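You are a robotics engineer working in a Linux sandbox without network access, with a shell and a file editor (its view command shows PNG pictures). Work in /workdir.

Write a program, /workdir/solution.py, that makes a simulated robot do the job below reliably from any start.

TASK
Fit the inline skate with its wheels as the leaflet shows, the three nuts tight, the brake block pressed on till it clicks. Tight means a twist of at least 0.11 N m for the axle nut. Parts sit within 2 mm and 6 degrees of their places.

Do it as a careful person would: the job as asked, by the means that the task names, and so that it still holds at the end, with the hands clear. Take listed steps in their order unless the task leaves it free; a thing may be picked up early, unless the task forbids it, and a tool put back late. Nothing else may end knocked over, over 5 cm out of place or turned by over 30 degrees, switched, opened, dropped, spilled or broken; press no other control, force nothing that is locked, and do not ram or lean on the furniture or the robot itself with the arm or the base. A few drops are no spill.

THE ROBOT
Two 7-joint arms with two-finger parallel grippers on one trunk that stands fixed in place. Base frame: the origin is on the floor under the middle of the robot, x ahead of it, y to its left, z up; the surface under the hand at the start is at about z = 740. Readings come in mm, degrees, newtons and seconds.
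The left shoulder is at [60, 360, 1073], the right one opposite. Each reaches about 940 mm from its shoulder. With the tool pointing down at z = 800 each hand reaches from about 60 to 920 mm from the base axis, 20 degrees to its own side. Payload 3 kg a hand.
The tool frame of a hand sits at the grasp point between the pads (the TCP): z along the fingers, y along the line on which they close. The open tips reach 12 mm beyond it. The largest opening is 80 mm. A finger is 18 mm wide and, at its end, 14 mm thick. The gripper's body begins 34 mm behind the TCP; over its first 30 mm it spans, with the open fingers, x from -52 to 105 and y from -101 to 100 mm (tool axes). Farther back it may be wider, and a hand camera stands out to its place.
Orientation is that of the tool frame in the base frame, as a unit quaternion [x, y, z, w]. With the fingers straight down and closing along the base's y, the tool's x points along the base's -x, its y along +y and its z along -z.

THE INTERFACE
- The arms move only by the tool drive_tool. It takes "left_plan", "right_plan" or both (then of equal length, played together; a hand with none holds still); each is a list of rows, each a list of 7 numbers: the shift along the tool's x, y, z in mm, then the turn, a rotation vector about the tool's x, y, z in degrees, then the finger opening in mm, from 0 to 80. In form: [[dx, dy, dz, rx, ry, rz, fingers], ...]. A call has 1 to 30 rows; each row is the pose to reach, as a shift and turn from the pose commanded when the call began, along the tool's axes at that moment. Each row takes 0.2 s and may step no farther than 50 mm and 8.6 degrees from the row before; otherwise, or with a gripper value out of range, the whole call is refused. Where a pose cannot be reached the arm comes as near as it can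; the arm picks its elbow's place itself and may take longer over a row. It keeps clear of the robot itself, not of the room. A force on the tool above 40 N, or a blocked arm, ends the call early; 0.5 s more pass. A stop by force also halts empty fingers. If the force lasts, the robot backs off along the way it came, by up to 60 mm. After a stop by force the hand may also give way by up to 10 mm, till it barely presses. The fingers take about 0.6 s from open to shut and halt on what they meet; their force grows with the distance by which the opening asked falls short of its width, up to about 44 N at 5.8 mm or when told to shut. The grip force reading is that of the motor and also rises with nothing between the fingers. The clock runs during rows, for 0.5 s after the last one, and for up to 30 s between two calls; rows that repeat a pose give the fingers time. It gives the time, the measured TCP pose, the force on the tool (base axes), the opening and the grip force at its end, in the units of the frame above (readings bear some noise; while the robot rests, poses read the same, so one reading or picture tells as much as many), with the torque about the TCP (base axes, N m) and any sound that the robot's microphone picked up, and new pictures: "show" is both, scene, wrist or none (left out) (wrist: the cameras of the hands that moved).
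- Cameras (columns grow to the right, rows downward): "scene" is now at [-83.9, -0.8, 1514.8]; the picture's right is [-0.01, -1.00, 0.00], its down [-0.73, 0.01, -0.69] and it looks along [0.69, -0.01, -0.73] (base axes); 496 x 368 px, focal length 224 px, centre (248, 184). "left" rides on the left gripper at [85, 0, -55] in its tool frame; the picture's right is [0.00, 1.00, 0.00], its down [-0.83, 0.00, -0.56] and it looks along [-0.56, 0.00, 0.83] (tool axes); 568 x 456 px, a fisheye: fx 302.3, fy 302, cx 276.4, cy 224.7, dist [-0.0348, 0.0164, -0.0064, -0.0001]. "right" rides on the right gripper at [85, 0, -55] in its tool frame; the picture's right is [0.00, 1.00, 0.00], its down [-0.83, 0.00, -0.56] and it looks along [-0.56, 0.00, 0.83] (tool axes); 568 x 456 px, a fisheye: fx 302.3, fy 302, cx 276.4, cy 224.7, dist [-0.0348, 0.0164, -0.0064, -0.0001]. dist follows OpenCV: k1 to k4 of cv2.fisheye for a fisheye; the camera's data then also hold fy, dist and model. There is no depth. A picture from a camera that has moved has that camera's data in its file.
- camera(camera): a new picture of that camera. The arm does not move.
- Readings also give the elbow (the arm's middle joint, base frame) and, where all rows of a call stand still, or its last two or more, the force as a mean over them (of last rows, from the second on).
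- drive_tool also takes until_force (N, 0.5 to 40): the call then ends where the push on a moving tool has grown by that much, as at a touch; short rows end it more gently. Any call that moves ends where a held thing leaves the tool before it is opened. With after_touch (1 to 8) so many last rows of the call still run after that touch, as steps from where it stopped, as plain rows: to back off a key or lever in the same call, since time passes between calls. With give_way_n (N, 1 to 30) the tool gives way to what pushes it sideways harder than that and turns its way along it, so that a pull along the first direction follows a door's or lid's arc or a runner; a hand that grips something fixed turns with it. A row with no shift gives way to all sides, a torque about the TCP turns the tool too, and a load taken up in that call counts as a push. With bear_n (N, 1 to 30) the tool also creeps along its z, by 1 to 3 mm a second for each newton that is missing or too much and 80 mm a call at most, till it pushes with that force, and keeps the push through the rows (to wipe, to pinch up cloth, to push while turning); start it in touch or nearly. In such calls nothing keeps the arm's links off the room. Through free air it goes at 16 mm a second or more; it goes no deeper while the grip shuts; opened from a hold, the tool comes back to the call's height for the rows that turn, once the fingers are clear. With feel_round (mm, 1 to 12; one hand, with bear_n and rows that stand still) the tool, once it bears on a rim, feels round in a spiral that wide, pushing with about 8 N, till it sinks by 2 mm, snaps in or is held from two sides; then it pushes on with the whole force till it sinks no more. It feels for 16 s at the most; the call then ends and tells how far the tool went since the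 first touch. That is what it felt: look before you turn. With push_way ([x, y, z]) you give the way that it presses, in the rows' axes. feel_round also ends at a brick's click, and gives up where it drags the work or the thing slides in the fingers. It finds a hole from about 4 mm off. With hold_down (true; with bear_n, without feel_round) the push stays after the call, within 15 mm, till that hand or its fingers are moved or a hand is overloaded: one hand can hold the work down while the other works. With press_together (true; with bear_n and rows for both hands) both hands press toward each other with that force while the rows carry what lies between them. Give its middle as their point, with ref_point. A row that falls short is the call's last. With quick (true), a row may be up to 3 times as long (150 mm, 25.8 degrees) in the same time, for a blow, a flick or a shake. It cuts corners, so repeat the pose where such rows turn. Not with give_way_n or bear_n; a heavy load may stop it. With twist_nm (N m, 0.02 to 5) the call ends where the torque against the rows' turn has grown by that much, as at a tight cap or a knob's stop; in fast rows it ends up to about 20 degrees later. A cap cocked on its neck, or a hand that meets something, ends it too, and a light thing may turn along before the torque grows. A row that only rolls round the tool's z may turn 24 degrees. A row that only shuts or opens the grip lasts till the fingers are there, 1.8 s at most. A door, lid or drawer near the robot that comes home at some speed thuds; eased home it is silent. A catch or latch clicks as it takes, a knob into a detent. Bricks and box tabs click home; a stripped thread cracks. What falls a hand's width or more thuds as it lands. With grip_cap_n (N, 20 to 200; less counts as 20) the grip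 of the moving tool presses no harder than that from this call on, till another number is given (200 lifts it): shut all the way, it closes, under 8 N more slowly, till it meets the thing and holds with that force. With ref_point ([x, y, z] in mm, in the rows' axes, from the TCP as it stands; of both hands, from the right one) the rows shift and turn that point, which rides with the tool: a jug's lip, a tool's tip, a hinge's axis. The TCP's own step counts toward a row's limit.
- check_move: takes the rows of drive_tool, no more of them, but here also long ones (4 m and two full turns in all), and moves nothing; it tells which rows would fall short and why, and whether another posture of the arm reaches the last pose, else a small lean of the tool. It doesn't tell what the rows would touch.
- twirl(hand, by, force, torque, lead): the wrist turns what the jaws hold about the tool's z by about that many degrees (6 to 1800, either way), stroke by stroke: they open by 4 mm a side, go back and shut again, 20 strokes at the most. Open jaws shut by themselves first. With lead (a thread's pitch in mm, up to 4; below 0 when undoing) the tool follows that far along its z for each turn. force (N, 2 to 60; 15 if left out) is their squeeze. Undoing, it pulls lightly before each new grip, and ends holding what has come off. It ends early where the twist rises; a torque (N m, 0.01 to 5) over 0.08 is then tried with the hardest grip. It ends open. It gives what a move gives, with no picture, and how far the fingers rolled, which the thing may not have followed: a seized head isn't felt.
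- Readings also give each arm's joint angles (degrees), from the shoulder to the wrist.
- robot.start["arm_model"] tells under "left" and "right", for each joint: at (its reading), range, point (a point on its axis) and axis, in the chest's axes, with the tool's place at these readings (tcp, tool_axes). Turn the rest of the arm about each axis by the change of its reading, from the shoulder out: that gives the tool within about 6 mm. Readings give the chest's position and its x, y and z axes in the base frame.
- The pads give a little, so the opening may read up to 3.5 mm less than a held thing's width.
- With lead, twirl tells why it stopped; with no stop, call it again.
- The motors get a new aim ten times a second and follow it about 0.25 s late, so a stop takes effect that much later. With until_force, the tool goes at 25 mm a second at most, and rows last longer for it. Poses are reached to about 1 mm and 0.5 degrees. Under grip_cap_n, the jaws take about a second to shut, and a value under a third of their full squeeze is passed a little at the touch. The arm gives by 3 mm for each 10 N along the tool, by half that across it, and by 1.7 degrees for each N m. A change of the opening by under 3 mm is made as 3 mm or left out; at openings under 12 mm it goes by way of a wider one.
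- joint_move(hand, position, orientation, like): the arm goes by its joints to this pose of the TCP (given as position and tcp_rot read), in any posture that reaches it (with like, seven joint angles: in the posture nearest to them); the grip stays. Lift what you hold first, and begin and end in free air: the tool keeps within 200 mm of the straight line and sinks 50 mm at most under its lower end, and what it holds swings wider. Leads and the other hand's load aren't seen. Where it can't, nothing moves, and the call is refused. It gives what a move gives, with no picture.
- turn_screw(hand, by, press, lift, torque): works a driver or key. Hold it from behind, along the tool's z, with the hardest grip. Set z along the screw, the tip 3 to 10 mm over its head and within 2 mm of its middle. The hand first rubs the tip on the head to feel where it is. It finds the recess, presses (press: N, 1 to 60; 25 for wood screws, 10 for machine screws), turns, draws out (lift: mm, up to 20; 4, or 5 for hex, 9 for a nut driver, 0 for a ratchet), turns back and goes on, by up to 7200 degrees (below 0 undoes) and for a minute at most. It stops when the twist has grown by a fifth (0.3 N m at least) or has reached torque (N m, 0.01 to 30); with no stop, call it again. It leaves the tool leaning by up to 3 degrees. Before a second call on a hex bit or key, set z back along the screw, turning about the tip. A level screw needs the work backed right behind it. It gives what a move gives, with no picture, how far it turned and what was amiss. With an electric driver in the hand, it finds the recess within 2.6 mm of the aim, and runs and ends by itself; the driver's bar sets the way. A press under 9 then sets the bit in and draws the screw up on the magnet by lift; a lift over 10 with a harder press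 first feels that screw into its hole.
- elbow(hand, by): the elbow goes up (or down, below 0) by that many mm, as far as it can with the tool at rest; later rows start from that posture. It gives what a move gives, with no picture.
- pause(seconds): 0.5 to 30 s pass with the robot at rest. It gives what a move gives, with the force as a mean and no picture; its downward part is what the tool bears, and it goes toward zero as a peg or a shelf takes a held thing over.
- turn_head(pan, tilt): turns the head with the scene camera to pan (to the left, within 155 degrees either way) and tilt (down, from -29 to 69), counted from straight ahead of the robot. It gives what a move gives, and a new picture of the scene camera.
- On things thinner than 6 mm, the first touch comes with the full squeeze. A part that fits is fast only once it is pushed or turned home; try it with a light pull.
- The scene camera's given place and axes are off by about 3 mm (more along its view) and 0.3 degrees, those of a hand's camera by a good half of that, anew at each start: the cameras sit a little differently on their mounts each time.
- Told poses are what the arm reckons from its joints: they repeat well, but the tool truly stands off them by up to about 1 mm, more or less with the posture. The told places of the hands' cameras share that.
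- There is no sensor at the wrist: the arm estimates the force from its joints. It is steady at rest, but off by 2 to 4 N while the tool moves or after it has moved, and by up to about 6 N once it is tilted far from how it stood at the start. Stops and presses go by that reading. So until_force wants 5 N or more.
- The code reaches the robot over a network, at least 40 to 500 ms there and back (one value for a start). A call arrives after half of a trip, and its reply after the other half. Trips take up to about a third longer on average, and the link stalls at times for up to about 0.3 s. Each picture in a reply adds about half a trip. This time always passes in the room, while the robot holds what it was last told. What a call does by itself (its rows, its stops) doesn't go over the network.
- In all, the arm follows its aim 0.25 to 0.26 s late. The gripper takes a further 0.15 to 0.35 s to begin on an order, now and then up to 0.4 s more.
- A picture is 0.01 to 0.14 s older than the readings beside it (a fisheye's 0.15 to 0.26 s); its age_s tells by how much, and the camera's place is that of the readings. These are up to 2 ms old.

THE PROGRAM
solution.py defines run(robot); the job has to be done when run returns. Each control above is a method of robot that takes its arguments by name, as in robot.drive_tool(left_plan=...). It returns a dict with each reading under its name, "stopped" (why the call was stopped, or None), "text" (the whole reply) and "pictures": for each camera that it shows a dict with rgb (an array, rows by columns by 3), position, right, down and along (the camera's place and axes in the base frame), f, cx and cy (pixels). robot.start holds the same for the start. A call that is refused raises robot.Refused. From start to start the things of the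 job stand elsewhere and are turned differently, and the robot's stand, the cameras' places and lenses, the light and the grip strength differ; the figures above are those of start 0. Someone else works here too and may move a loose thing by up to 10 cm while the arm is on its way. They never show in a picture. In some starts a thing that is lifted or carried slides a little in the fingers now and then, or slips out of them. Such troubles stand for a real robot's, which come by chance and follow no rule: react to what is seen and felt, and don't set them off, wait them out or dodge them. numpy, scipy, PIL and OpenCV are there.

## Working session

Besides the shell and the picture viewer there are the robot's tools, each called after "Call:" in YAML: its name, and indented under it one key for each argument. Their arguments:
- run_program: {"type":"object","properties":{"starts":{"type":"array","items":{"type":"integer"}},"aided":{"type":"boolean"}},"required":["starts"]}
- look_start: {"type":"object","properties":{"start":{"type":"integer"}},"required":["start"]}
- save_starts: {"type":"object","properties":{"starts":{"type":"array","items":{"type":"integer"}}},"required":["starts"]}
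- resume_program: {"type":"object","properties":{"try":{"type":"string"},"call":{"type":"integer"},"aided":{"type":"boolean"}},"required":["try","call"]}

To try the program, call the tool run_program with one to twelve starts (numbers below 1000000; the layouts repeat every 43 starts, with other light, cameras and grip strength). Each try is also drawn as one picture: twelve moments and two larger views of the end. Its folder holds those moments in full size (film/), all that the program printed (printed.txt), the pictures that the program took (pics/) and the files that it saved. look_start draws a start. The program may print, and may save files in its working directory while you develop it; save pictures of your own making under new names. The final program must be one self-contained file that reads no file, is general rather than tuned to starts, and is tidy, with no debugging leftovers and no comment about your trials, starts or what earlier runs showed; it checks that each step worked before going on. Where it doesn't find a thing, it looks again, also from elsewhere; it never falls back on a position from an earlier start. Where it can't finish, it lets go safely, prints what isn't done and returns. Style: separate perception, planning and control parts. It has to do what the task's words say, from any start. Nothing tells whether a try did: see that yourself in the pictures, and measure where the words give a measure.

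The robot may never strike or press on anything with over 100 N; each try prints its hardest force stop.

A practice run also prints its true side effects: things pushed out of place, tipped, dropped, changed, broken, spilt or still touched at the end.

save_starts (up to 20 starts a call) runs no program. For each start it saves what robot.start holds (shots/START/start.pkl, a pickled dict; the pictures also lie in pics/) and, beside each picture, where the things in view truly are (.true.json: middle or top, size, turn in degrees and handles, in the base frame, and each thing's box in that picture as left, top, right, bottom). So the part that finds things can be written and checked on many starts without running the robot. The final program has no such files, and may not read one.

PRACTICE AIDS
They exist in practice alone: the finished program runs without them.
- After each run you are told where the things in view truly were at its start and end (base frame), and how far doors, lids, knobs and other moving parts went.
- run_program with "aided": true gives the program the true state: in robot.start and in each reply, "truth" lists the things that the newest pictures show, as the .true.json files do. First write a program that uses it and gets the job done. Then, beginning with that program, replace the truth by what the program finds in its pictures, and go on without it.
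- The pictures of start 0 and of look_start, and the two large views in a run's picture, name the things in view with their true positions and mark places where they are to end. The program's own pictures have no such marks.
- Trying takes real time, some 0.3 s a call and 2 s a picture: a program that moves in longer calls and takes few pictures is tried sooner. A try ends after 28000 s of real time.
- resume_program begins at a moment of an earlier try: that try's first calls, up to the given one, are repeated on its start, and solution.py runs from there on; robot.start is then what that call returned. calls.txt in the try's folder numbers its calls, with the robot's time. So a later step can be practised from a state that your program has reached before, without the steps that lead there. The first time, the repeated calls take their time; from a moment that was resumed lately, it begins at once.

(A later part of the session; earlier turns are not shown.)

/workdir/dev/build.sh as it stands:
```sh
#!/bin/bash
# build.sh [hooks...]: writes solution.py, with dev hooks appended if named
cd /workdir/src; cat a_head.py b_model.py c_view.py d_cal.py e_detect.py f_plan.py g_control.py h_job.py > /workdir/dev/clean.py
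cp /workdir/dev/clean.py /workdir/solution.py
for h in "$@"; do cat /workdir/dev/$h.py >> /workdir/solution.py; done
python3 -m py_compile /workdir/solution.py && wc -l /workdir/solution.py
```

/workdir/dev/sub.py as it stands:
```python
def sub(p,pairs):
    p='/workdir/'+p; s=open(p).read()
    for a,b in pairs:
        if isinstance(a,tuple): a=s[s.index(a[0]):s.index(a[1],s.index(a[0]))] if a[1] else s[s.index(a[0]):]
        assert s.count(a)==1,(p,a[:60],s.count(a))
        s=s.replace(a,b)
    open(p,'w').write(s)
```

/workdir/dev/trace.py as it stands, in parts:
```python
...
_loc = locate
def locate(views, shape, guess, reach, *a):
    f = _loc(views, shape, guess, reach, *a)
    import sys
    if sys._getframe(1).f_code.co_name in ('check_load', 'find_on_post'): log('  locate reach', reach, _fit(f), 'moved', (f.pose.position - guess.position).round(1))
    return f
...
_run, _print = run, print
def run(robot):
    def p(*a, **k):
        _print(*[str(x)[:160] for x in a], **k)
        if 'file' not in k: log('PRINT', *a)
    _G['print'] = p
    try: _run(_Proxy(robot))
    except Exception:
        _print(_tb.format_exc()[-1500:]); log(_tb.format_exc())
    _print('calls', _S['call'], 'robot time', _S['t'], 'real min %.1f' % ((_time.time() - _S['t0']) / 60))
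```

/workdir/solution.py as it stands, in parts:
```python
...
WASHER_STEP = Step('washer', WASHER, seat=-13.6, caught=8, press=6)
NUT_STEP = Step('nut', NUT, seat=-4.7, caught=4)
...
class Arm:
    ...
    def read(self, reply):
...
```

Call:
run_program:
  starts: [136,144,143,130,132,178,181,183,184,185,188,189]
  aided: true

```text
start 136: the program ran to its end; ended at 31 s after 18 calls; force stops 0; side effects: none; picture: runs/028_start136/film.png
truly, at the start (base frame, mm): wheel bearing middle [645.0, 175.0, 763.0], turned -90.0 degrees; wheel bearing middle [705.0, 175.0, 763.0], turned -90.0 degrees; bearing spacer middle [765.0, 175.0, 765.0], turned -90.0 degrees; skate wheel middle [771.0, -254.0, 764.0], turned 29.0 degrees; axle washer middle [825.0, 175.0, 765.0], turned -90.0 degrees; wheel bearing middle [645.0, 240.0, 763.0], turned -90.0 degrees; wheel bearing middle [705.0, 240.0, 763.0], turned -90.0 degrees; bearing spacer middle [765.0, 240.0, 765.0], turned -90.0 degrees; skate wheel middle [818.0, -345.0, 764.0], turned -85.0 degrees; axle washer middle [825.0, 240.0, 765.0], turned -90.0 degrees; wheel bearing middle [645.0, 305.0, 763.0], turned -90.0 degrees; wheel bearing middle [705.0, 305.0, 763.0], turned -90.0 degrees; bearing spacer middle [765.0, 305.0, 765.0], turned -90.0 degrees; skate wheel middle [805.0, -435.0, 764.0], turned -90.0 degrees; axle washer middle [825.0, 305.0, 765.0], turned -90.0 degrees; frame plate middle [645.0, -40.0, 764.0], turned -90.0 degrees
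truly, at the end (base frame, mm): wheel bearing middle [645.0, 175.0, 763.0], turned -90.0 degrees; wheel bearing middle [705.0, 175.0, 763.0], turned -90.0 degrees; bearing spacer middle [765.0, 175.0, 765.0], turned -90.0 degrees; skate wheel middle [771.0, -254.0, 764.0], turned 29.0 degrees; axle washer middle [825.0, 175.0, 765.0], turned -90.0 degrees; wheel bearing middle [645.0, 240.0, 763.0], turned -90.0 degrees; wheel bearing middle [705.0, 240.0, 763.0], turned -90.0 degrees; bearing spacer middle [765.0, 240.0, 765.0], turned -90.0 degrees; skate wheel middle [818.0, -345.0, 764.0], turned -85.0 degrees; axle washer middle [825.0, 240.0, 765.0], turned -90.0 degrees; wheel bearing middle [645.0, 305.0, 763.0], turned -90.0 degrees; wheel bearing middle [705.0, 305.0, 763.0], turned -90.0 degrees; bearing spacer middle [765.0, 305.0, 765.0], turned -90.0 degrees; skate wheel middle [805.0, -435.0, 764.0], turned -90.0 degrees; axle washer middle [825.0, 305.0, 765.0], turned -90.0 degrees; frame plate middle [645.0, -40.0, 764.0], turned -90.0 degrees
Traceback (most recent call last):
  File "solution.py", line 1815, in run
    try: _run(_Proxy(robot))
         ~~~~^^^^^^^^^^^^^^^
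  File "solution.py", line 1693, in run
    job.work()
    ~~~~~~~~^^
  File "solution.py", line 1250, in work
    self.set_up()
    ~~~~~~~~~~~^^
  File "solution.py", line 1801, in _set_up2
    else: _set_up(j)
          ~~~~~~~^^^
  File "solution.py", line 1322, in set_up
    self.look_for_leaflet()
    ~~~~~~~~~~~~~~~~~~~~~^^
  File "solution.py", line 1339, in look_for_leaflet
    leaflet = find_leaflet(HeadView(picture), self.site.kit)
  File "solution.py", line 1745, in g
    t = _time.process_time(); r = f(*a, **k); d = _time.process_time() - t
                                  ~^^^^^^^^^
  File "solution.py", line 614, in find_leaflet
    best = max((locate([view], LEAFLET, Pose(stand.position, turn('z', yaw) * stand.rotation), LEAFLET_PLAY, spin=2.0)
  File "solution.py", line 614, in <genexpr>
    best = max((locate([view], LEAFLET, Pose(stand.position, turn('z', yaw) * stand.rotation), LEAFLET_PLAY, spin=2.0)
                ~~~~~~^^^^^^^^^^^^^^^^^^^^^^^^^^^^^^^^^^^^^^^^^^^^^^^^^^^^^^^^^^^^^^^^^^^^^^^^^^^^^^^^^^^^^^^^^^^^^^^^
TypeError: locate() got an unexpected keyword argument 'spin'

calls 18 robot time 30.9 real min 0.5

start 144: the program ran to its end; ended at 31 s after 18 calls; force stops 0; side effects: none; picture: runs/028_start144/film.png
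truly, at the start (base frame, mm): wheel bearing middle [545.0, 175.0, 763.0], turned -90.0 degrees; wheel bearing middle [605.0, 175.0, 763.0], turned -90.0 degrees; bearing spacer middle [665.0, 175.0, 765.0], turned -90.0 degrees; skate wheel middle [804.0, -215.0, 764.0], turned 179.0 degrees; axle washer middle [725.0, 175.0, 765.0], turned -90.0 degrees; wheel bearing middle [545.0, 240.0, 763.0], turned -90.0 degrees; wheel bearing middle [605.0, 240.0, 763.0], turned -90.0 degrees; bearing spacer middle [665.0, 240.0, 765.0], turned -90.0 degrees; skate wheel middle [618.0, -285.0, 764.0], turned 10.0 degrees; axle washer middle [725.0, 240.0, 765.0], turned -90.0 degrees; wheel bearing middle [545.0, 305.0, 763.0], turned -90.0 degrees; wheel bearing middle [605.0, 305.0, 763.0], turned -90.0 degrees; bearing spacer middle [665.0, 305.0, 765.0], turned -90.0 degrees; skate wheel middle [535.0, -457.0, 764.0], turned -155.0 degrees; axle washer middle [725.0, 305.0, 765.0], turned -90.0 degrees; frame plate middle [545.0, -40.0, 764.0], turned -90.0 degrees
truly, at the end (base frame, mm): wheel bearing middle [545.0, 175.0, 763.0], turned -90.0 degrees; wheel bearing middle [605.0, 175.0, 763.0], turned -90.0 degrees; bearing spacer middle [665.0, 175.0, 765.0], turned -90.0 degrees; skate wheel middle [804.0, -215.0, 764.0], turned 179.0 degrees; axle washer middle [725.0, 175.0, 765.0], turned -90.0 degrees; wheel bearing middle [545.0, 240.0, 763.0], turned -90.0 degrees; wheel bearing middle [605.0, 240.0, 763.0], turned -90.0 degrees; bearing spacer middle [665.0, 240.0, 765.0], turned -90.0 degrees; skate wheel middle [618.0, -285.0, 764.0], turned 10.0 degrees; axle washer middle [725.0, 240.0, 765.0], turned -90.0 degrees; wheel bearing middle [545.0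, 305.0, 763.0], turned -90.0 degrees; wheel bearing middle [605.0, 305.0, 763.0], turned -90.0 degrees; bearing spacer middle [665.0, 305.0, 765.0], turned -90.0 degrees; skate wheel middle [535.0, -457.0, 764.0], turned -155.0 degrees; axle washer middle [725.0, 305.0, 765.0], turned -90.0 degrees; frame plate middle [545.0, -40.0, 764.0], turned -90.0 degrees
Traceback (most recent call last):
  File "solution.py", line 1815, in run
    try: _run(_Proxy(robot))
         ~~~~^^^^^^^^^^^^^^^
  File "solution.py", line 1693, in run
    job.work()
    ~~~~~~~~^^
  File "solution.py", line 1250, in work
    self.set_up()
    ~~~~~~~~~~~^^
  File "solution.py", line 1801, in _set_up2
    else: _set_up(j)
          ~~~~~~~^^^
  File "solution.py", line 1322, in set_up
    self.look_for_leaflet()
    ~~~~~~~~~~~~~~~~~~~~~^^
  File "solution.py", line 1339, in look_for_leaflet
    leaflet = find_leaflet(HeadView(picture), self.site.kit)
  File "solution.py", line 1745, in g
    t = _time.process_time(); r = f(*a, **k); d = _time.process_time() - t
                                  ~^^^^^^^^^
  File "solution.py", line 614, in find_leaflet
    best = max((locate([view], LEAFLET, Pose(stand.position, turn('z', yaw) * stand.rotation), LEAFLET_PLAY, spin=2.0)
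  File "solution.py", line 614, in <genexpr>
    best = max((locate([view], LEAFLET, Pose(stand.position, turn('z', yaw) * stand.rotation), LEAFLET_PLAY, spin=2.0)
                ~~~~~~^^^^^^^^^^^^^^^^^^^^^^^^^^^^^^^^^^^^^^^^^^^^^^^^^^^^^^^^^^^^^^^^^^^^^^^^^^^^^^^^^^^^^^^^^^^^^^^^
TypeError: locate() got an unexpected keyword argument 'spin'

calls 18 robot time 31.0 real min 0.5

start 143: the program ran to its end; ended at 34 s after 19 calls; force stops 0; side effects: none; picture: runs/028_start143/film.png
truly, at the start (base frame, mm): wheel bearing middle [495.0, 75.0, 763.0], turned -90.0 degrees; wheel bearing middle [555.0, 75.0, 763.0], turned -90.0 degrees; bearing spacer middle [615.0, 75.0, 765.0], turned -90.0 degrees; skate wheel middle [465.0, -502.0, 764.0], turned -11.0 degrees; axle washer middle [675.0, 75.0, 765.0], turned -90.0 degrees; wheel bearing middle [495.0, 140.0, 763.0], turned -90.0 degrees; wheel bearing middle [555.0, 140.0, 763.0], turned -90.0 degrees; bearing spacer middle [615.0, 140.0, 765.0], turned -90.0 degrees; skate wheel middle [698.0, -448.0, 764.0], turned -34.0 degrees; axle washer middle [675.0, 140.0, 765.0], turned -90.0 degrees; wheel bearing middle [495.0, 205.0, 763.0], turned -90.0 degrees; wheel bearing middle [555.0, 205.0, 763.0], turned -90.0 degrees; bearing spacer middle [615.0, 205.0, 765.0], turned -90.0 degrees; skate wheel middle [634.0, -569.0, 764.0], turned -164.0 degrees; axle washer middle [675.0, 205.0, 765.0], turned -90.0 degrees; frame plate middle [495.0, -140.0, 764.0], turned -90.0 degrees
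truly, at the end (base frame, mm): wheel bearing middle [495.0, 75.0, 763.0], turned -90.0 degrees; wheel bearing middle [555.0, 75.0, 763.0], turned -90.0 degrees; bearing spacer middle [615.0, 75.0, 765.0], turned -90.0 degrees; skate wheel middle [465.0, -502.0, 764.0], turned -11.0 degrees; axle washer middle [675.0, 75.0, 765.0], turned -90.0 degrees; wheel bearing middle [495.0, 140.0, 763.0], turned -90.0 degrees; wheel bearing middle [555.0, 140.0, 763.0], turned -90.0 degrees; bearing spacer middle [615.0, 140.0, 765.0], turned -90.0 degrees; skate wheel middle [698.0, -448.0, 764.0], turned -34.0 degrees; axle washer middle [675.0, 140.0, 765.0], turned -90.0 degrees; wheel bearing middle [495.0, 205.0, 763.0], turned -90.0 degrees; wheel bearing middle [555.0, 205.0, 763.0], turned -90.0 degrees; bearing spacer middle [615.0, 205.0, 765.0], turned -90.0 degrees; skate wheel middle [634.0, -569.0, 764.0], turned -164.0 degrees; axle washer middle [675.0, 205.0, 765.0], turned -90.0 degrees; frame plate middle [495.0, -140.0, 764.0], turned -90.0 degrees
Traceback (most recent call last):
  File "solution.py", line 1815, in run
    try: _run(_Proxy(robot))
         ~~~~^^^^^^^^^^^^^^^
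  File "solution.py", line 1693, in run
    job.work()
    ~~~~~~~~^^
  File "solution.py", line 1250, in work
    self.set_up()
    ~~~~~~~~~~~^^
  File "solution.py", line 1801, in _set_up2
    else: _set_up(j)
          ~~~~~~~^^^
  File "solution.py", line 1322, in set_up
    self.look_for_leaflet()
    ~~~~~~~~~~~~~~~~~~~~~^^
  File "solution.py", line 1339, in look_for_leaflet
    leaflet = find_leaflet(HeadView(picture), self.site.kit)
  File "solution.py", line 1745, in g
    t = _time.process_time(); r = f(*a, **k); d = _time.process_time() - t
                                  ~^^^^^^^^^
  File "solution.py", line 614, in find_leaflet
    best = max((locate([view], LEAFLET, Pose(stand.position, turn('z', yaw) * stand.rotation), LEAFLET_PLAY, spin=2.0)
  File "solution.py", line 614, in <genexpr>
    best = max((locate([view], LEAFLET, Pose(stand.position, turn('z', yaw) * stand.rotation), LEAFLET_PLAY, spin=2.0)
                ~~~~~~^^^^^^^^^^^^^^^^^^^^^^^^^^^^^^^^^^^^^^^^^^^^^^^^^^^^^^^^^^^^^^^^^^^^^^^^^^^^^^^^^^^^^^^^^^^^^^^^
TypeError: locate() got an unexpected keyword argument 'spin'

calls 19 robot time 34.0 real min 0.6

start 130: the program ran to its end; ended at 32 s after 18 calls; force stops 0; side effects: none; picture: runs/028_start130/film.png
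truly, at the start (base frame, mm): wheel bearing middle [495.0, 225.0, 763.0], turned -90.0 degrees; wheel bearing middle [555.0, 225.0, 763.0], turned -90.0 degrees; bearing spacer middle [615.0, 225.0, 765.0], turned -90.0 degrees; skate wheel middle [459.0, -184.0, 764.0], turned 155.0 degrees; axle washer middle [675.0, 225.0, 765.0], turned -90.0 degrees; wheel bearing middle [495.0, 290.0, 763.0], turned -90.0 degrees; wheel bearing middle [555.0, 290.0, 763.0], turned -90.0 degrees; bearing spacer middle [615.0, 290.0, 765.0], turned -90.0 degrees; skate wheel middle [588.0, -302.0, 764.0], turned 110.0 degrees; axle washer middle [675.0, 290.0, 765.0], turned -90.0 degrees; wheel bearing middle [495.0, 355.0, 763.0], turned -90.0 degrees; wheel bearing middle [555.0, 355.0, 763.0], turned -90.0 degrees; bearing spacer middle [615.0, 355.0, 765.0], turned -90.0 degrees; skate wheel middle [548.0, -389.0, 764.0], turned 10.0 degrees; axle washer middle [675.0, 355.0, 765.0], turned -90.0 degrees; frame plate middle [495.0, 10.0, 764.0], turned -90.0 degrees
truly, at the end (base frame, mm): wheel bearing middle [495.0, 225.0, 763.0], turned -90.0 degrees; wheel bearing middle [555.0, 225.0, 763.0], turned -90.0 degrees; bearing spacer middle [615.0, 225.0, 765.0], turned -90.0 degrees; skate wheel middle [459.0, -184.0, 764.0], turned 155.0 degrees; axle washer middle [675.0, 225.0, 765.0], turned -90.0 degrees; wheel bearing middle [495.0, 290.0, 763.0], turned -90.0 degrees; wheel bearing middle [555.0, 290.0, 763.0], turned -90.0 degrees; bearing spacer middle [615.0, 290.0, 765.0], turned -90.0 degrees; skate wheel middle [588.0, -302.0, 764.0], turned 110.0 degrees; axle washer middle [675.0, 290.0, 765.0], turned -90.0 degrees; wheel bearing middle [495.0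, 355.0, 763.0], turned -90.0 degrees; wheel bearing middle [555.0, 355.0, 763.0], turned -90.0 degrees; bearing spacer middle [615.0, 355.0, 765.0], turned -90.0 degrees; skate wheel middle [548.0, -389.0, 764.0], turned 10.0 degrees; axle washer middle [675.0, 355.0, 765.0], turned -90.0 degrees; frame plate middle [495.0, 10.0, 764.0], turned -90.0 degrees
Traceback (most recent call last):
  File "solution.py", line 1815, in run
    try: _run(_Proxy(robot))
         ~~~~^^^^^^^^^^^^^^^
  File "solution.py", line 1693, in run
    job.work()
    ~~~~~~~~^^
  File "solution.py", line 1250, in work
    self.set_up()
    ~~~~~~~~~~~^^
  File "solution.py", line 1801, in _set_up2
    else: _set_up(j)
          ~~~~~~~^^^
  File "solution.py", line 1322, in set_up
    self.look_for_leaflet()
    ~~~~~~~~~~~~~~~~~~~~~^^
  File "solution.py", line 1339, in look_for_leaflet
    leaflet = find_leaflet(HeadView(picture), self.site.kit)
  File "solution.py", line 1745, in g
    t = _time.process_time(); r = f(*a, **k); d = _time.process_time() - t
                                  ~^^^^^^^^^
  File "solution.py", line 614, in find_leaflet
    best = max((locate([view], LEAFLET, Pose(stand.position, turn('z', yaw) * stand.rotation), LEAFLET_PLAY, spin=2.0)
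  File "solution.py", line 614, in <genexpr>
    best = max((locate([view], LEAFLET, Pose(stand.position, turn('z', yaw) * stand.rotation), LEAFLET_PLAY, spin=2.0)
                ~~~~~~^^^^^^^^^^^^^^^^^^^^^^^^^^^^^^^^^^^^^^^^^^^^^^^^^^^^^^^^^^^^^^^^^^^^^^^^^^^^^^^^^^^^^^^^^^^^^^^^
TypeError: locate() got an unexpected keyword argument 'spin'

calls 18 robot time 31.9 real min 0.6

start 132: the program ran to its end; ended at 33 s after 18 calls; force stops 0; side effects: none; picture: runs/028_start132/film.png
truly, at the start (base frame, mm): wheel bearing middle [595.0, 175.0, 763.0], turned -90.0 degrees; wheel bearing middle [655.0, 175.0, 763.0], turned -90.0 degrees; bearing spacer middle [715.0, 175.0, 765.0], turned -90.0 degrees; skate wheel middle [700.0, -247.0, 764.0], turned 16.0 degrees; axle washer middle [775.0, 175.0, 765.0], turned -90.0 degrees; wheel bearing middle [595.0, 240.0, 763.0], turned -90.0 degrees; wheel bearing middle [655.0, 240.0, 763.0], turned -90.0 degrees; bearing spacer middle [715.0, 240.0, 765.0], turned -90.0 degrees; skate wheel middle [792.0, -422.0, 764.0], turned -117.0 degrees; axle washer middle [775.0, 240.0, 765.0], turned -90.0 degrees; wheel bearing middle [595.0, 305.0, 763.0], turned -90.0 degrees; wheel bearing middle [655.0, 305.0, 763.0], turned -90.0 degrees; bearing spacer middle [715.0, 305.0, 765.0], turned -90.0 degrees; skate wheel middle [681.0, -393.0, 764.0], turned -3.0 degrees; axle washer middle [775.0, 305.0, 765.0], turned -90.0 degrees; frame plate middle [595.0, -40.0, 764.0], turned -90.0 degrees
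truly, at the end (base frame, mm): wheel bearing middle [595.0, 175.0, 763.0], turned -90.0 degrees; wheel bearing middle [655.0, 175.0, 763.0], turned -90.0 degrees; bearing spacer middle [715.0, 175.0, 765.0], turned -90.0 degrees; skate wheel middle [700.0, -247.0, 764.0], turned 16.0 degrees; axle washer middle [775.0, 175.0, 765.0], turned -90.0 degrees; wheel bearing middle [595.0, 240.0, 763.0], turned -90.0 degrees; wheel bearing middle [655.0, 240.0, 763.0], turned -90.0 degrees; bearing spacer middle [715.0, 240.0, 765.0], turned -90.0 degrees; skate wheel middle [792.0, -422.0, 764.0], turned -117.0 degrees; axle washer middle [775.0, 240.0, 765.0], turned -90.0 degrees; wheel bearing middle [595.0, 305.0, 763.0], turned -90.0 degrees; wheel bearing middle [655.0, 305.0, 763.0], turned -90.0 degrees; bearing spacer middle [715.0, 305.0, 765.0], turned -90.0 degrees; skate wheel middle [681.0, -393.0, 764.0], turned -3.0 degrees; axle washer middle [775.0, 305.0, 765.0], turned -90.0 degrees; frame plate middle [595.0, -40.0, 764.0], turned -90.0 degrees
Traceback (most recent call last):
  File "solution.py", line 1815, in run
    try: _run(_Proxy(robot))
         ~~~~^^^^^^^^^^^^^^^
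  File "solution.py", line 1693, in run
    job.work()
    ~~~~~~~~^^
  File "solution.py", line 1250, in work
    self.set_up()
    ~~~~~~~~~~~^^
  File "solution.py", line 1801, in _set_up2
    else: _set_up(j)
          ~~~~~~~^^^
  File "solution.py", line 1322, in set_up
    self.look_for_leaflet()
    ~~~~~~~~~~~~~~~~~~~~~^^
  File "solution.py", line 1339, in look_for_leaflet
    leaflet = find_leaflet(HeadView(picture), self.site.kit)
  File "solution.py", line 1745, in g
    t = _time.process_time(); r = f(*a, **k); d = _time.process_time() - t
                                  ~^^^^^^^^^
  File "solution.py", line 614, in find_leaflet
    best = max((locate([view], LEAFLET, Pose(stand.position, turn('z', yaw) * stand.rotation), LEAFLET_PLAY, spin=2.0)
  File "solution.py", line 614, in <genexpr>
    best = max((locate([view], LEAFLET, Pose(stand.position, turn('z', yaw) * stand.rotation), LEAFLET_PLAY, spin=2.0)
                ~~~~~~^^^^^^^^^^^^^^^^^^^^^^^^^^^^^^^^^^^^^^^^^^^^^^^^^^^^^^^^^^^^^^^^^^^^^^^^^^^^^^^^^^^^^^^^^^^^^^^^
TypeError: locate() got an unexpected keyword argument 'spin'

calls 18 robot time 32.5 real min 0.6

start 178: the program ran to its end; ended at 30 s after 18 calls; force stops 0; side effects: none; picture: runs/028_start178/film.png
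truly, at the start (base frame, mm): wheel bearing middle [545.0, 225.0, 763.0], turned -90.0 degrees; wheel bearing middle [605.0, 225.0, 763.0], turned -90.0 degrees; bearing spacer middle [665.0, 225.0, 765.0], turned -90.0 degrees; skate wheel middle [765.0, -178.0, 764.0], turned 107.0 degrees; axle washer middle [725.0, 225.0, 765.0], turned -90.0 degrees; wheel bearing middle [545.0, 290.0, 763.0], turned -90.0 degrees; wheel bearing middle [605.0, 290.0, 763.0], turned -90.0 degrees; bearing spacer middle [665.0, 290.0, 765.0], turned -90.0 degrees; skate wheel middle [785.0, -316.0, 764.0], turned 165.0 degrees; axle washer middle [725.0, 290.0, 765.0], turned -90.0 degrees; wheel bearing middle [545.0, 355.0, 763.0], turned -90.0 degrees; wheel bearing middle [605.0, 355.0, 763.0], turned -90.0 degrees; bearing spacer middle [665.0, 355.0, 765.0], turned -90.0 degrees; skate wheel middle [681.0, -308.0, 764.0], turned 135.0 degrees; axle washer middle [725.0, 355.0, 765.0], turned -90.0 degrees; frame plate middle [545.0, 10.0, 764.0], turned -90.0 degrees
truly, at the end (base frame, mm): wheel bearing middle [545.0, 225.0, 763.0], turned -90.0 degrees; wheel bearing middle [605.0, 225.0, 763.0], turned -90.0 degrees; bearing spacer middle [665.0, 225.0, 765.0], turned -90.0 degrees; skate wheel middle [765.0, -178.0, 764.0], turned 107.0 degrees; axle washer middle [725.0, 225.0, 765.0], turned -90.0 degrees; wheel bearing middle [545.0, 290.0, 763.0], turned -90.0 degrees; wheel bearing middle [605.0, 290.0, 763.0], turned -90.0 degrees; bearing spacer middle [665.0, 290.0, 765.0], turned -90.0 degrees; skate wheel middle [785.0, -316.0, 764.0], turned 165.0 degrees; axle washer middle [725.0, 290.0, 765.0], turned -90.0 degrees; wheel bearing middle [545.0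, 355.0, 763.0], turned -90.0 degrees; wheel bearing middle [605.0, 355.0, 763.0], turned -90.0 degrees; bearing spacer middle [665.0, 355.0, 765.0], turned -90.0 degrees; skate wheel middle [681.0, -308.0, 764.0], turned 135.0 degrees; axle washer middle [725.0, 355.0, 765.0], turned -90.0 degrees; frame plate middle [545.0, 10.0, 764.0], turned -90.0 degrees
Traceback (most recent call last):
  File "solution.py", line 1815, in run
    try: _run(_Proxy(robot))
         ~~~~^^^^^^^^^^^^^^^
  File "solution.py", line 1693, in run
    job.work()
    ~~~~~~~~^^
  File "solution.py", line 1250, in work
    self.set_up()
    ~~~~~~~~~~~^^
  File "solution.py", line 1801, in _set_up2
    else: _set_up(j)
          ~~~~~~~^^^
  File "solution.py", line 1322, in set_up
    self.look_for_leaflet()
    ~~~~~~~~~~~~~~~~~~~~~^^
  File "solution.py", line 1339, in look_for_leaflet
    leaflet = find_leaflet(HeadView(picture), self.site.kit)
  File "solution.py", line 1745, in g
    t = _time.process_time(); r = f(*a, **k); d = _time.process_time() - t
                                  ~^^^^^^^^^
  File "solution.py", line 614, in find_leaflet
    best = max((locate([view], LEAFLET, Pose(stand.position, turn('z', yaw) * stand.rotation), LEAFLET_PLAY, spin=2.0)
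  File "solution.py", line 614, in <genexpr>
    best = max((locate([view], LEAFLET, Pose(stand.position, turn('z', yaw) * stand.rotation), LEAFLET_PLAY, spin=2.0)
                ~~~~~~^^^^^^^^^^^^^^^^^^^^^^^^^^^^^^^^^^^^^^^^^^^^^^^^^^^^^^^^^^^^^^^^^^^^^^^^^^^^^^^^^^^^^^^^^^^^^^^^
TypeError: locate() got an unexpected keyword argument 'spin'

calls 18 robot time 29.8 real min 0.6

start 181: the program ran to its end; ended at 32 s after 18 calls; force stops 0; side effects: none; picture: runs/028_start181/film.png
truly, at the start (base frame, mm): wheel bearing middle [495.0, 225.0, 763.0], turned -90.0 degrees; wheel bearing middle [555.0, 225.0, 763.0], turned -90.0 degrees; bearing spacer middle [615.0, 225.0, 765.0], turned -90.0 degrees; skate wheel middle [610.0, -178.0, 764.0], turned -177.0 degrees; axle washer middle [675.0, 225.0, 765.0], turned -90.0 degrees; wheel bearing middle [495.0, 290.0, 763.0], turned -90.0 degrees; wheel bearing middle [555.0, 290.0, 763.0], turned -90.0 degrees; bearing spacer middle [615.0, 290.0, 765.0], turned -90.0 degrees; skate wheel middle [539.0, -379.0, 764.0], turned -8.0 degrees; axle washer middle [675.0, 290.0, 765.0], turned -90.0 degrees; wheel bearing middle [495.0, 355.0, 763.0], turned -90.0 degrees; wheel bearing middle [555.0, 355.0, 763.0], turned -90.0 degrees; bearing spacer middle [615.0, 355.0, 765.0], turned -90.0 degrees; skate wheel middle [615.0, -281.0, 764.0], turned -57.0 degrees; axle washer middle [675.0, 355.0, 765.0], turned -90.0 degrees; frame plate middle [495.0, 10.0, 764.0], turned -90.0 degrees
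truly, at the end (base frame, mm): wheel bearing middle [495.0, 225.0, 763.0], turned -90.0 degrees; wheel bearing middle [555.0, 225.0, 763.0], turned -90.0 degrees; bearing spacer middle [615.0, 225.0, 765.0], turned -90.0 degrees; skate wheel middle [610.0, -178.0, 764.0], turned -178.0 degrees; axle washer middle [675.0, 225.0, 765.0], turned -90.0 degrees; wheel bearing middle [495.0, 290.0, 763.0], turned -90.0 degrees; wheel bearing middle [555.0, 290.0, 763.0], turned -90.0 degrees; bearing spacer middle [615.0, 290.0, 765.0], turned -90.0 degrees; skate wheel middle [539.0, -379.0, 764.0], turned -9.0 degrees; axle washer middle [675.0, 290.0, 765.0], turned -90.0 degrees; wheel bearing middle [495.0, 355.0, 763.0], turned -90.0 degrees; wheel bearing middle [555.0, 355.0, 763.0], turned -90.0 degrees; bearing spacer middle [615.0, 355.0, 765.0], turned -90.0 degrees; skate wheel middle [615.0, -281.0, 764.0], turned -57.0 degrees; axle washer middle [675.0, 355.0, 765.0], turned -90.0 degrees; frame plate middle [495.0, 10.0, 764.0], turned -90.0 degrees
Traceback (most recent call last):
  File "solution.py", line 1815, in run
    try: _run(_Proxy(robot))
         ~~~~^^^^^^^^^^^^^^^
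  File "solution.py", line 1693, in run
    job.work()
    ~~~~~~~~^^
  File "solution.py", line 1250, in work
    self.set_up()
    ~~~~~~~~~~~^^
  File "solution.py", line 1801, in _set_up2
    else: _set_up(j)
          ~~~~~~~^^^
  File "solution.py", line 1322, in set_up
    self.look_for_leaflet()
    ~~~~~~~~~~~~~~~~~~~~~^^
  File "solution.py", line 1339, in look_for_leaflet
    leaflet = find_leaflet(HeadView(picture), self.site.kit)
  File "solution.py", line 1745, in g
    t = _time.process_time(); r = f(*a, **k); d = _time.process_time() - t
                                  ~^^^^^^^^^
  File "solution.py", line 614, in find_leaflet
    best = max((locate([view], LEAFLET, Pose(stand.position, turn('z', yaw) * stand.rotation), LEAFLET_PLAY, spin=2.0)
  File "solution.py", line 614, in <genexpr>
    best = max((locate([view], LEAFLET, Pose(stand.position, turn('z', yaw) * stand.rotation), LEAFLET_PLAY, spin=2.0)
                ~~~~~~^^^^^^^^^^^^^^^^^^^^^^^^^^^^^^^^^^^^^^^^^^^^^^^^^^^^^^^^^^^^^^^^^^^^^^^^^^^^^^^^^^^^^^^^^^^^^^^^
TypeError: locate() got an unexpected keyword argument 'spin'

calls 18 robot time 32.0 real min 0.6

start 183: the program ran to its end; ended at 30 s after 18 calls; force stops 0; side effects: none; picture: runs/028_start183/film.png
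truly, at the start (base frame, mm): wheel bearing middle [495.0, 125.0, 763.0], turned -90.0 degrees; wheel bearing middle [555.0, 125.0, 763.0], turned -90.0 degrees; bearing spacer middle [615.0, 125.0, 765.0], turned -90.0 degrees; skate wheel middle [778.0, -300.0, 764.0], turned 170.0 degrees; axle washer middle [675.0, 125.0, 765.0], turned -90.0 degrees; wheel bearing middle [495.0, 190.0, 763.0], turned -90.0 degrees; wheel bearing middle [555.0, 190.0, 763.0], turned -90.0 degrees; bearing spacer middle [615.0, 190.0, 765.0], turned -90.0 degrees; skate wheel middle [568.0, -337.0, 764.0], turned -11.0 degrees; axle washer middle [675.0, 190.0, 765.0], turned -90.0 degrees; wheel bearing middle [495.0, 255.0, 763.0], turned -90.0 degrees; wheel bearing middle [555.0, 255.0, 763.0], turned -90.0 degrees; bearing spacer middle [615.0, 255.0, 765.0], turned -90.0 degrees; skate wheel middle [593.0, -486.0, 764.0], turned -144.0 degrees; axle washer middle [675.0, 255.0, 765.0], turned -90.0 degrees; frame plate middle [495.0, -90.0, 764.0], turned -90.0 degrees
truly, at the end (base frame, mm): wheel bearing middle [495.0, 125.0, 763.0], turned -90.0 degrees; wheel bearing middle [555.0, 125.0, 763.0], turned -90.0 degrees; bearing spacer middle [615.0, 125.0, 765.0], turned -90.0 degrees; skate wheel middle [778.0, -300.0, 764.0], turned 170.0 degrees; axle washer middle [675.0, 125.0, 765.0], turned -90.0 degrees; wheel bearing middle [495.0, 190.0, 763.0], turned -90.0 degrees; wheel bearing middle [555.0, 190.0, 763.0], turned -90.0 degrees; bearing spacer middle [615.0, 190.0, 765.0], turned -90.0 degrees; skate wheel middle [568.0, -337.0, 764.0], turned -11.0 degrees; axle washer middle [675.0, 190.0, 765.0], turned -90.0 degrees; wheel bearing middle [495.0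, 255.0, 763.0], turned -90.0 degrees; wheel bearing middle [555.0, 255.0, 763.0], turned -90.0 degrees; bearing spacer middle [615.0, 255.0, 765.0], turned -90.0 degrees; skate wheel middle [593.0, -486.0, 764.0], turned -144.0 degrees; axle washer middle [675.0, 255.0, 765.0], turned -90.0 degrees; frame plate middle [495.0, -90.0, 764.0], turned -90.0 degrees
Traceback (most recent call last):
  File "solution.py", line 1815, in run
    try: _run(_Proxy(robot))
         ~~~~^^^^^^^^^^^^^^^
  File "solution.py", line 1693, in run
    job.work()
    ~~~~~~~~^^
  File "solution.py", line 1250, in work
    self.set_up()
    ~~~~~~~~~~~^^
  File "solution.py", line 1801, in _set_up2
    else: _set_up(j)
          ~~~~~~~^^^
  File "solution.py", line 1322, in set_up
    self.look_for_leaflet()
    ~~~~~~~~~~~~~~~~~~~~~^^
  File "solution.py", line 1339, in look_for_leaflet
    leaflet = find_leaflet(HeadView(picture), self.site.kit)
  File "solution.py", line 1745, in g
    t = _time.process_time(); r = f(*a, **k); d = _time.process_time() - t
                                  ~^^^^^^^^^
  File "solution.py", line 614, in find_leaflet
    best = max((locate([view], LEAFLET, Pose(stand.position, turn('z', yaw) * stand.rotation), LEAFLET_PLAY, spin=2.0)
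  File "solution.py", line 614, in <genexpr>
    best = max((locate([view], LEAFLET, Pose(stand.position, turn('z', yaw) * stand.rotation), LEAFLET_PLAY, spin=2.0)
                ~~~~~~^^^^^^^^^^^^^^^^^^^^^^^^^^^^^^^^^^^^^^^^^^^^^^^^^^^^^^^^^^^^^^^^^^^^^^^^^^^^^^^^^^^^^^^^^^^^^^^^
TypeError: locate() got an unexpected keyword argument 'spin'

calls 18 robot time 29.4 real min 0.5

start 184: the program ran to its end; ended at 29 s after 18 calls; force stops 0; side effects: none; picture: runs/028_start184/film.png
truly, at the start (base frame, mm): wheel bearing middle [495.0, 175.0, 763.0], turned -90.0 degrees; wheel bearing middle [555.0, 175.0, 763.0], turned -90.0 degrees; bearing spacer middle [615.0, 175.0, 765.0], turned -90.0 degrees; skate wheel middle [739.0, -237.0, 764.0], turned 4.0 degrees; axle washer middle [675.0, 175.0, 765.0], turned -90.0 degrees; wheel bearing middle [495.0, 240.0, 763.0], turned -90.0 degrees; wheel bearing middle [555.0, 240.0, 763.0], turned -90.0 degrees; bearing spacer middle [615.0, 240.0, 765.0], turned -90.0 degrees; skate wheel middle [576.0, -362.0, 764.0], turned 10.0 degrees; axle washer middle [675.0, 240.0, 765.0], turned -90.0 degrees; wheel bearing middle [495.0, 305.0, 763.0], turned -90.0 degrees; wheel bearing middle [555.0, 305.0, 763.0], turned -90.0 degrees; bearing spacer middle [615.0, 305.0, 765.0], turned -90.0 degrees; skate wheel middle [665.0, -390.0, 764.0], turned 82.0 degrees; axle washer middle [675.0, 305.0, 765.0], turned -90.0 degrees; frame plate middle [495.0, -40.0, 764.0], turned -90.0 degrees
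truly, at the end (base frame, mm): wheel bearing middle [495.0, 175.0, 763.0], turned -90.0 degrees; wheel bearing middle [555.0, 175.0, 763.0], turned -90.0 degrees; bearing spacer middle [615.0, 175.0, 765.0], turned -90.0 degrees; skate wheel middle [739.0, -237.0, 764.0], turned 4.0 degrees; axle washer middle [675.0, 175.0, 765.0], turned -90.0 degrees; wheel bearing middle [495.0, 240.0, 763.0], turned -90.0 degrees; wheel bearing middle [555.0, 240.0, 763.0], turned -90.0 degrees; bearing spacer middle [615.0, 240.0, 765.0], turned -90.0 degrees; skate wheel middle [576.0, -362.0, 764.0], turned 10.0 degrees; axle washer middle [675.0, 240.0, 765.0], turned -90.0 degrees; wheel bearing middle [495.0, 305.0, 763.0], turned -90.0 degrees; wheel bearing middle [555.0, 305.0, 763.0], turned -90.0 degrees; bearing spacer middle [615.0, 305.0, 765.0], turned -90.0 degrees; skate wheel middle [665.0, -390.0, 764.0], turned 82.0 degrees; axle washer middle [675.0, 305.0, 765.0], turned -90.0 degrees; frame plate middle [495.0, -40.0, 764.0], turned -90.0 degrees
Traceback (most recent call last):
  File "solution.py", line 1815, in run
    try: _run(_Proxy(robot))
         ~~~~^^^^^^^^^^^^^^^
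  File "solution.py", line 1693, in run
    job.work()
    ~~~~~~~~^^
  File "solution.py", line 1250, in work
    self.set_up()
    ~~~~~~~~~~~^^
  File "solution.py", line 1801, in _set_up2
    else: _set_up(j)
          ~~~~~~~^^^
  File "solution.py", line 1322, in set_up
    self.look_for_leaflet()
    ~~~~~~~~~~~~~~~~~~~~~^^
  File "solution.py", line 1339, in look_for_leaflet
    leaflet = find_leaflet(HeadView(picture), self.site.kit)
  File "solution.py", line 1745, in g
    t = _time.process_time(); r = f(*a, **k); d = _time.process_time() - t
                                  ~^^^^^^^^^
  File "solution.py", line 614, in find_leaflet
    best = max((locate([view], LEAFLET, Pose(stand.position, turn('z', yaw) * stand.rotation), LEAFLET_PLAY, spin=2.0)
  File "solution.py", line 614, in <genexpr>
    best = max((locate([view], LEAFLET, Pose(stand.position, turn('z', yaw) * stand.rotation), LEAFLET_PLAY, spin=2.0)
                ~~~~~~^^^^^^^^^^^^^^^^^^^^^^^^^^^^^^^^^^^^^^^^^^^^^^^^^^^^^^^^^^^^^^^^^^^^^^^^^^^^^^^^^^^^^^^^^^^^^^^^
TypeError: locate() got an unexpected keyword argument 'spin'

calls 18 robot time 29.3 real min 0.5

start 185: the program ran to its end; ended at 30 s after 18 calls; force stops 0; side effects: none; picture: runs/028_start185/film.png
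truly, at the start (base frame, mm): wheel bearing middle [595.0, 225.0, 763.0], turned -90.0 degrees; wheel bearing middle [655.0, 225.0, 763.0], turned -90.0 degrees; bearing spacer middle [715.0, 225.0, 765.0], turned -90.0 degrees; skate wheel middle [850.0, -194.0, 764.0], turned 124.0 degrees; axle washer middle [775.0, 225.0, 765.0], turned -90.0 degrees; wheel bearing middle [595.0, 290.0, 763.0], turned -90.0 degrees; wheel bearing middle [655.0, 290.0, 763.0], turned -90.0 degrees; bearing spacer middle [715.0, 290.0, 765.0], turned -90.0 degrees; skate wheel middle [780.0, -283.0, 764.0], turned -172.0 degrees; axle washer middle [775.0, 290.0, 765.0], turned -90.0 degrees; wheel bearing middle [595.0, 355.0, 763.0], turned -90.0 degrees; wheel bearing middle [655.0, 355.0, 763.0], turned -90.0 degrees; bearing spacer middle [715.0, 355.0, 765.0], turned -90.0 degrees; skate wheel middle [659.0, -412.0, 764.0], turned 9.0 degrees; axle washer middle [775.0, 355.0, 765.0], turned -90.0 degrees; frame plate middle [595.0, 10.0, 764.0], turned -90.0 degrees
truly, at the end (base frame, mm): wheel bearing middle [595.0, 225.0, 763.0], turned -90.0 degrees; wheel bearing middle [655.0, 225.0, 763.0], turned -90.0 degrees; bearing spacer middle [715.0, 225.0, 765.0], turned -90.0 degrees; skate wheel middle [850.0, -194.0, 764.0], turned 124.0 degrees; axle washer middle [775.0, 225.0, 765.0], turned -90.0 degrees; wheel bearing middle [595.0, 290.0, 763.0], turned -90.0 degrees; wheel bearing middle [655.0, 290.0, 763.0], turned -90.0 degrees; bearing spacer middle [715.0, 290.0, 765.0], turned -90.0 degrees; skate wheel middle [780.0, -283.0, 764.0], turned -172.0 degrees; axle washer middle [775.0, 290.0, 765.0], turned -90.0 degrees; wheel bearing middle [595.0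, 355.0, 763.0], turned -90.0 degrees; wheel bearing middle [655.0, 355.0, 763.0], turned -90.0 degrees; bearing spacer middle [715.0, 355.0, 765.0], turned -90.0 degrees; skate wheel middle [659.0, -412.0, 764.0], turned 9.0 degrees; axle washer middle [775.0, 355.0, 765.0], turned -90.0 degrees; frame plate middle [595.0, 10.0, 764.0], turned -90.0 degrees
Traceback (most recent call last):
  File "solution.py", line 1815, in run
    try: _run(_Proxy(robot))
         ~~~~^^^^^^^^^^^^^^^
  File "solution.py", line 1693, in run
    job.work()
    ~~~~~~~~^^
  File "solution.py", line 1250, in work
    self.set_up()
    ~~~~~~~~~~~^^
  File "solution.py", line 1801, in _set_up2
    else: _set_up(j)
          ~~~~~~~^^^
  File "solution.py", line 1322, in set_up
    self.look_for_leaflet()
    ~~~~~~~~~~~~~~~~~~~~~^^
  File "solution.py", line 1339, in look_for_leaflet
    leaflet = find_leaflet(HeadView(picture), self.site.kit)
  File "solution.py", line 1745, in g
    t = _time.process_time(); r = f(*a, **k); d = _time.process_time() - t
                                  ~^^^^^^^^^
  File "solution.py", line 614, in find_leaflet
    best = max((locate([view], LEAFLET, Pose(stand.position, turn('z', yaw) * stand.rotation), LEAFLET_PLAY, spin=2.0)
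  File "solution.py", line 614, in <genexpr>
    best = max((locate([view], LEAFLET, Pose(stand.position, turn('z', yaw) * stand.rotation), LEAFLET_PLAY, spin=2.0)
                ~~~~~~^^^^^^^^^^^^^^^^^^^^^^^^^^^^^^^^^^^^^^^^^^^^^^^^^^^^^^^^^^^^^^^^^^^^^^^^^^^^^^^^^^^^^^^^^^^^^^^^
TypeError: locate() got an unexpected keyword argument 'spin'

calls 18 robot time 29.8 real min 0.5

start 188: the program ran to its end; ended at 33 s after 18 calls; force stops 0; side effects: none; picture: runs/028_start188/film.png
truly, at the start (base frame, mm): wheel bearing middle [495.0, 175.0, 763.0], turned -90.0 degrees; wheel bearing middle [555.0, 175.0, 763.0], turned -90.0 degrees; bearing spacer middle [615.0, 175.0, 765.0], turned -90.0 degrees; skate wheel middle [772.0, -431.0, 764.0], turned -117.0 degrees; axle washer middle [675.0, 175.0, 765.0], turned -90.0 degrees; wheel bearing middle [495.0, 240.0, 763.0], turned -90.0 degrees; wheel bearing middle [555.0, 240.0, 763.0], turned -90.0 degrees; bearing spacer middle [615.0, 240.0, 765.0], turned -90.0 degrees; skate wheel middle [725.0, -340.0, 764.0], turned -90.0 degrees; axle washer middle [675.0, 240.0, 765.0], turned -90.0 degrees; wheel bearing middle [495.0, 305.0, 763.0], turned -90.0 degrees; wheel bearing middle [555.0, 305.0, 763.0], turned -90.0 degrees; bearing spacer middle [615.0, 305.0, 765.0], turned -90.0 degrees; skate wheel middle [661.0, -451.0, 764.0], turned 76.0 degrees; axle washer middle [675.0, 305.0, 765.0], turned -90.0 degrees; frame plate middle [495.0, -40.0, 764.0], turned -90.0 degrees
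truly, at the end (base frame, mm): wheel bearing middle [495.0, 175.0, 763.0], turned -90.0 degrees; wheel bearing middle [555.0, 175.0, 763.0], turned -90.0 degrees; bearing spacer middle [615.0, 175.0, 765.0], turned -90.0 degrees; skate wheel middle [772.0, -431.0, 764.0], turned -117.0 degrees; axle washer middle [675.0, 175.0, 765.0], turned -90.0 degrees; wheel bearing middle [495.0, 240.0, 763.0], turned -90.0 degrees; wheel bearing middle [555.0, 240.0, 763.0], turned -90.0 degrees; bearing spacer middle [615.0, 240.0, 765.0], turned -90.0 degrees; skate wheel middle [725.0, -340.0, 764.0], turned -90.0 degrees; axle washer middle [675.0, 240.0, 765.0], turned -90.0 degrees; wheel bearing middle [495.0, 305.0, 763.0], turned -90.0 degrees; wheel bearing middle [555.0, 305.0, 763.0], turned -90.0 degrees; bearing spacer middle [615.0, 305.0, 765.0], turned -90.0 degrees; skate wheel middle [661.0, -451.0, 764.0], turned 76.0 degrees; axle washer middle [675.0, 305.0, 765.0], turned -90.0 degrees; frame plate middle [495.0, -40.0, 764.0], turned -90.0 degrees
Traceback (most recent call last):
  File "solution.py", line 1815, in run
    try: _run(_Proxy(robot))
         ~~~~^^^^^^^^^^^^^^^
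  File "solution.py", line 1693, in run
    job.work()
    ~~~~~~~~^^
  File "solution.py", line 1250, in work
    self.set_up()
    ~~~~~~~~~~~^^
  File "solution.py", line 1801, in _set_up2
    else: _set_up(j)
          ~~~~~~~^^^
  File "solution.py", line 1322, in set_up
    self.look_for_leaflet()
    ~~~~~~~~~~~~~~~~~~~~~^^
  File "solution.py", line 1339, in look_for_leaflet
    leaflet = find_leaflet(HeadView(picture), self.site.kit)
  File "solution.py", line 1745, in g
    t = _time.process_time(); r = f(*a, **k); d = _time.process_time() - t
                                  ~^^^^^^^^^
  File "solution.py", line 614, in find_leaflet
    best = max((locate([view], LEAFLET, Pose(stand.position, turn('z', yaw) * stand.rotation), LEAFLET_PLAY, spin=2.0)
  File "solution.py", line 614, in <genexpr>
    best = max((locate([view], LEAFLET, Pose(stand.position, turn('z', yaw) * stand.rotation), LEAFLET_PLAY, spin=2.0)
                ~~~~~~^^^^^^^^^^^^^^^^^^^^^^^^^^^^^^^^^^^^^^^^^^^^^^^^^^^^^^^^^^^^^^^^^^^^^^^^^^^^^^^^^^^^^^^^^^^^^^^^
TypeError: locate() got an unexpected keyword argument 'spin'

calls 18 robot time 32.4 real min 0.6

start 189: the program ran to its end; ended at 36 s after 18 calls; force stops 0; side effects: none; picture: runs/028_start189/film.png
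truly, at the start (base frame, mm): wheel bearing middle [495.0, 175.0, 763.0], turned -90.0 degrees; wheel bearing middle [555.0, 175.0, 763.0], turned -90.0 degrees; bearing spacer middle [615.0, 175.0, 765.0], turned -90.0 degrees; skate wheel middle [655.0, -245.0, 764.0], turned -90.0 degrees; axle washer middle [675.0, 175.0, 765.0], turned -90.0 degrees; wheel bearing middle [495.0, 240.0, 763.0], turned -90.0 degrees; wheel bearing middle [555.0, 240.0, 763.0], turned -90.0 degrees; bearing spacer middle [615.0, 240.0, 765.0], turned -90.0 degrees; skate wheel middle [754.0, -392.0, 764.0], turned -4.0 degrees; axle washer middle [675.0, 240.0, 765.0], turned -90.0 degrees; wheel bearing middle [495.0, 305.0, 763.0], turned -90.0 degrees; wheel bearing middle [555.0, 305.0, 763.0], turned -90.0 degrees; bearing spacer middle [615.0, 305.0, 765.0], turned -90.0 degrees; skate wheel middle [567.0, -440.0, 764.0], turned 155.0 degrees; axle washer middle [675.0, 305.0, 765.0], turned -90.0 degrees; frame plate middle [495.0, -40.0, 764.0], turned -90.0 degrees
truly, at the end (base frame, mm): wheel bearing middle [495.0, 175.0, 763.0], turned -90.0 degrees; wheel bearing middle [555.0, 175.0, 763.0], turned -90.0 degrees; bearing spacer middle [615.0, 175.0, 765.0], turned -90.0 degrees; skate wheel middle [655.0, -245.0, 764.0], turned -90.0 degrees; axle washer middle [675.0, 175.0, 765.0], turned -90.0 degrees; wheel bearing middle [495.0, 240.0, 763.0], turned -90.0 degrees; wheel bearing middle [555.0, 240.0, 763.0], turned -90.0 degrees; bearing spacer middle [615.0, 240.0, 765.0], turned -90.0 degrees; skate wheel middle [754.0, -392.0, 764.0], turned -4.0 degrees; axle washer middle [675.0, 240.0, 765.0], turned -90.0 degrees; wheel bearing middle [495.0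, 305.0, 763.0], turned -90.0 degrees; wheel bearing middle [555.0, 305.0, 763.0], turned -90.0 degrees; bearing spacer middle [615.0, 305.0, 765.0], turned -90.0 degrees; skate wheel middle [567.0, -440.0, 764.0], turned 155.0 degrees; axle washer middle [675.0, 305.0, 765.0], turned -90.0 degrees; frame plate middle [495.0, -40.0, 764.0], turned -90.0 degrees
Traceback (most recent call last):
  File "solution.py", line 1815, in run
    try: _run(_Proxy(robot))
         ~~~~^^^^^^^^^^^^^^^
  File "solution.py", line 1693, in run
    job.work()
    ~~~~~~~~^^
  File "solution.py", line 1250, in work
    self.set_up()
    ~~~~~~~~~~~^^
  File "solution.py", line 1801, in _set_up2
    else: _set_up(j)
          ~~~~~~~^^^
  File "solution.py", line 1322, in set_up
    self.look_for_leaflet()
    ~~~~~~~~~~~~~~~~~~~~~^^
  File "solution.py", line 1339, in look_for_leaflet
    leaflet = find_leaflet(HeadView(picture), self.site.kit)
  File "solution.py", line 1745, in g
    t = _time.process_time(); r = f(*a, **k); d = _time.process_time() - t
                                  ~^^^^^^^^^
  File "solution.py", line 614, in find_leaflet
    best = max((locate([view], LEAFLET, Pose(stand.position, turn('z', yaw) * stand.rotation), LEAFLET_PLAY, spin=2.0)
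  File "solution.py", line 614, in <genexpr>
    best = max((locate([view], LEAFLET, Pose(stand.position, turn('z', yaw) * stand.rotation), LEAFLET_PLAY, spin=2.0)
                ~~~~~~^^^^^^^^^^^^^^^^^^^^^^^^^^^^^^^^^^^^^^^^^^^^^^^^^^^^^^^^^^^^^^^^^^^^^^^^^^^^^^^^^^^^^^^^^^^^^^^^
TypeError: locate() got an unexpected keyword argument 'spin'

calls 18 robot time 35.7 real min 0.7
```

```bash
cd /workdir && python3 - <<'E'
exec(open('/workdir/dev/sub.py').read())
sub('dev/trace.py',[
("def locate(views, shape, guess, reach, *a):\n    f = _loc(views, shape, guess, reach, *a)","def locate(views, shape, guess, reach, *a, **k):\n    f = _loc(views, shape, guess, reach, *a, **k)"),
("_print(_tb.format_exc()[-1500:]); log","_print('CRASH', _tb.format_exc()[-120:]); log"),
])
E
cat > dev/stop1.py <<'E'
SKIP = lambda step, post: post not in ('toe axle', 'brake stud') or step in (WASHER_STEP, NUT_STEP)
E
dev/build.sh trace stop1; tail -3 solution.py
```

```text
1819 /workdir/solution.py
        _print('CRASH', _tb.format_exc()[-120:]); log(_tb.format_exc())
    _print('calls', _S['call'], 'robot time', _S['t'], 'real min %.1f' % ((_time.time() - _S['t0']) / 60))
SKIP = lambda step, post: post not in ('toe axle', 'brake stud') or step in (WASHER_STEP, NUT_STEP)
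```

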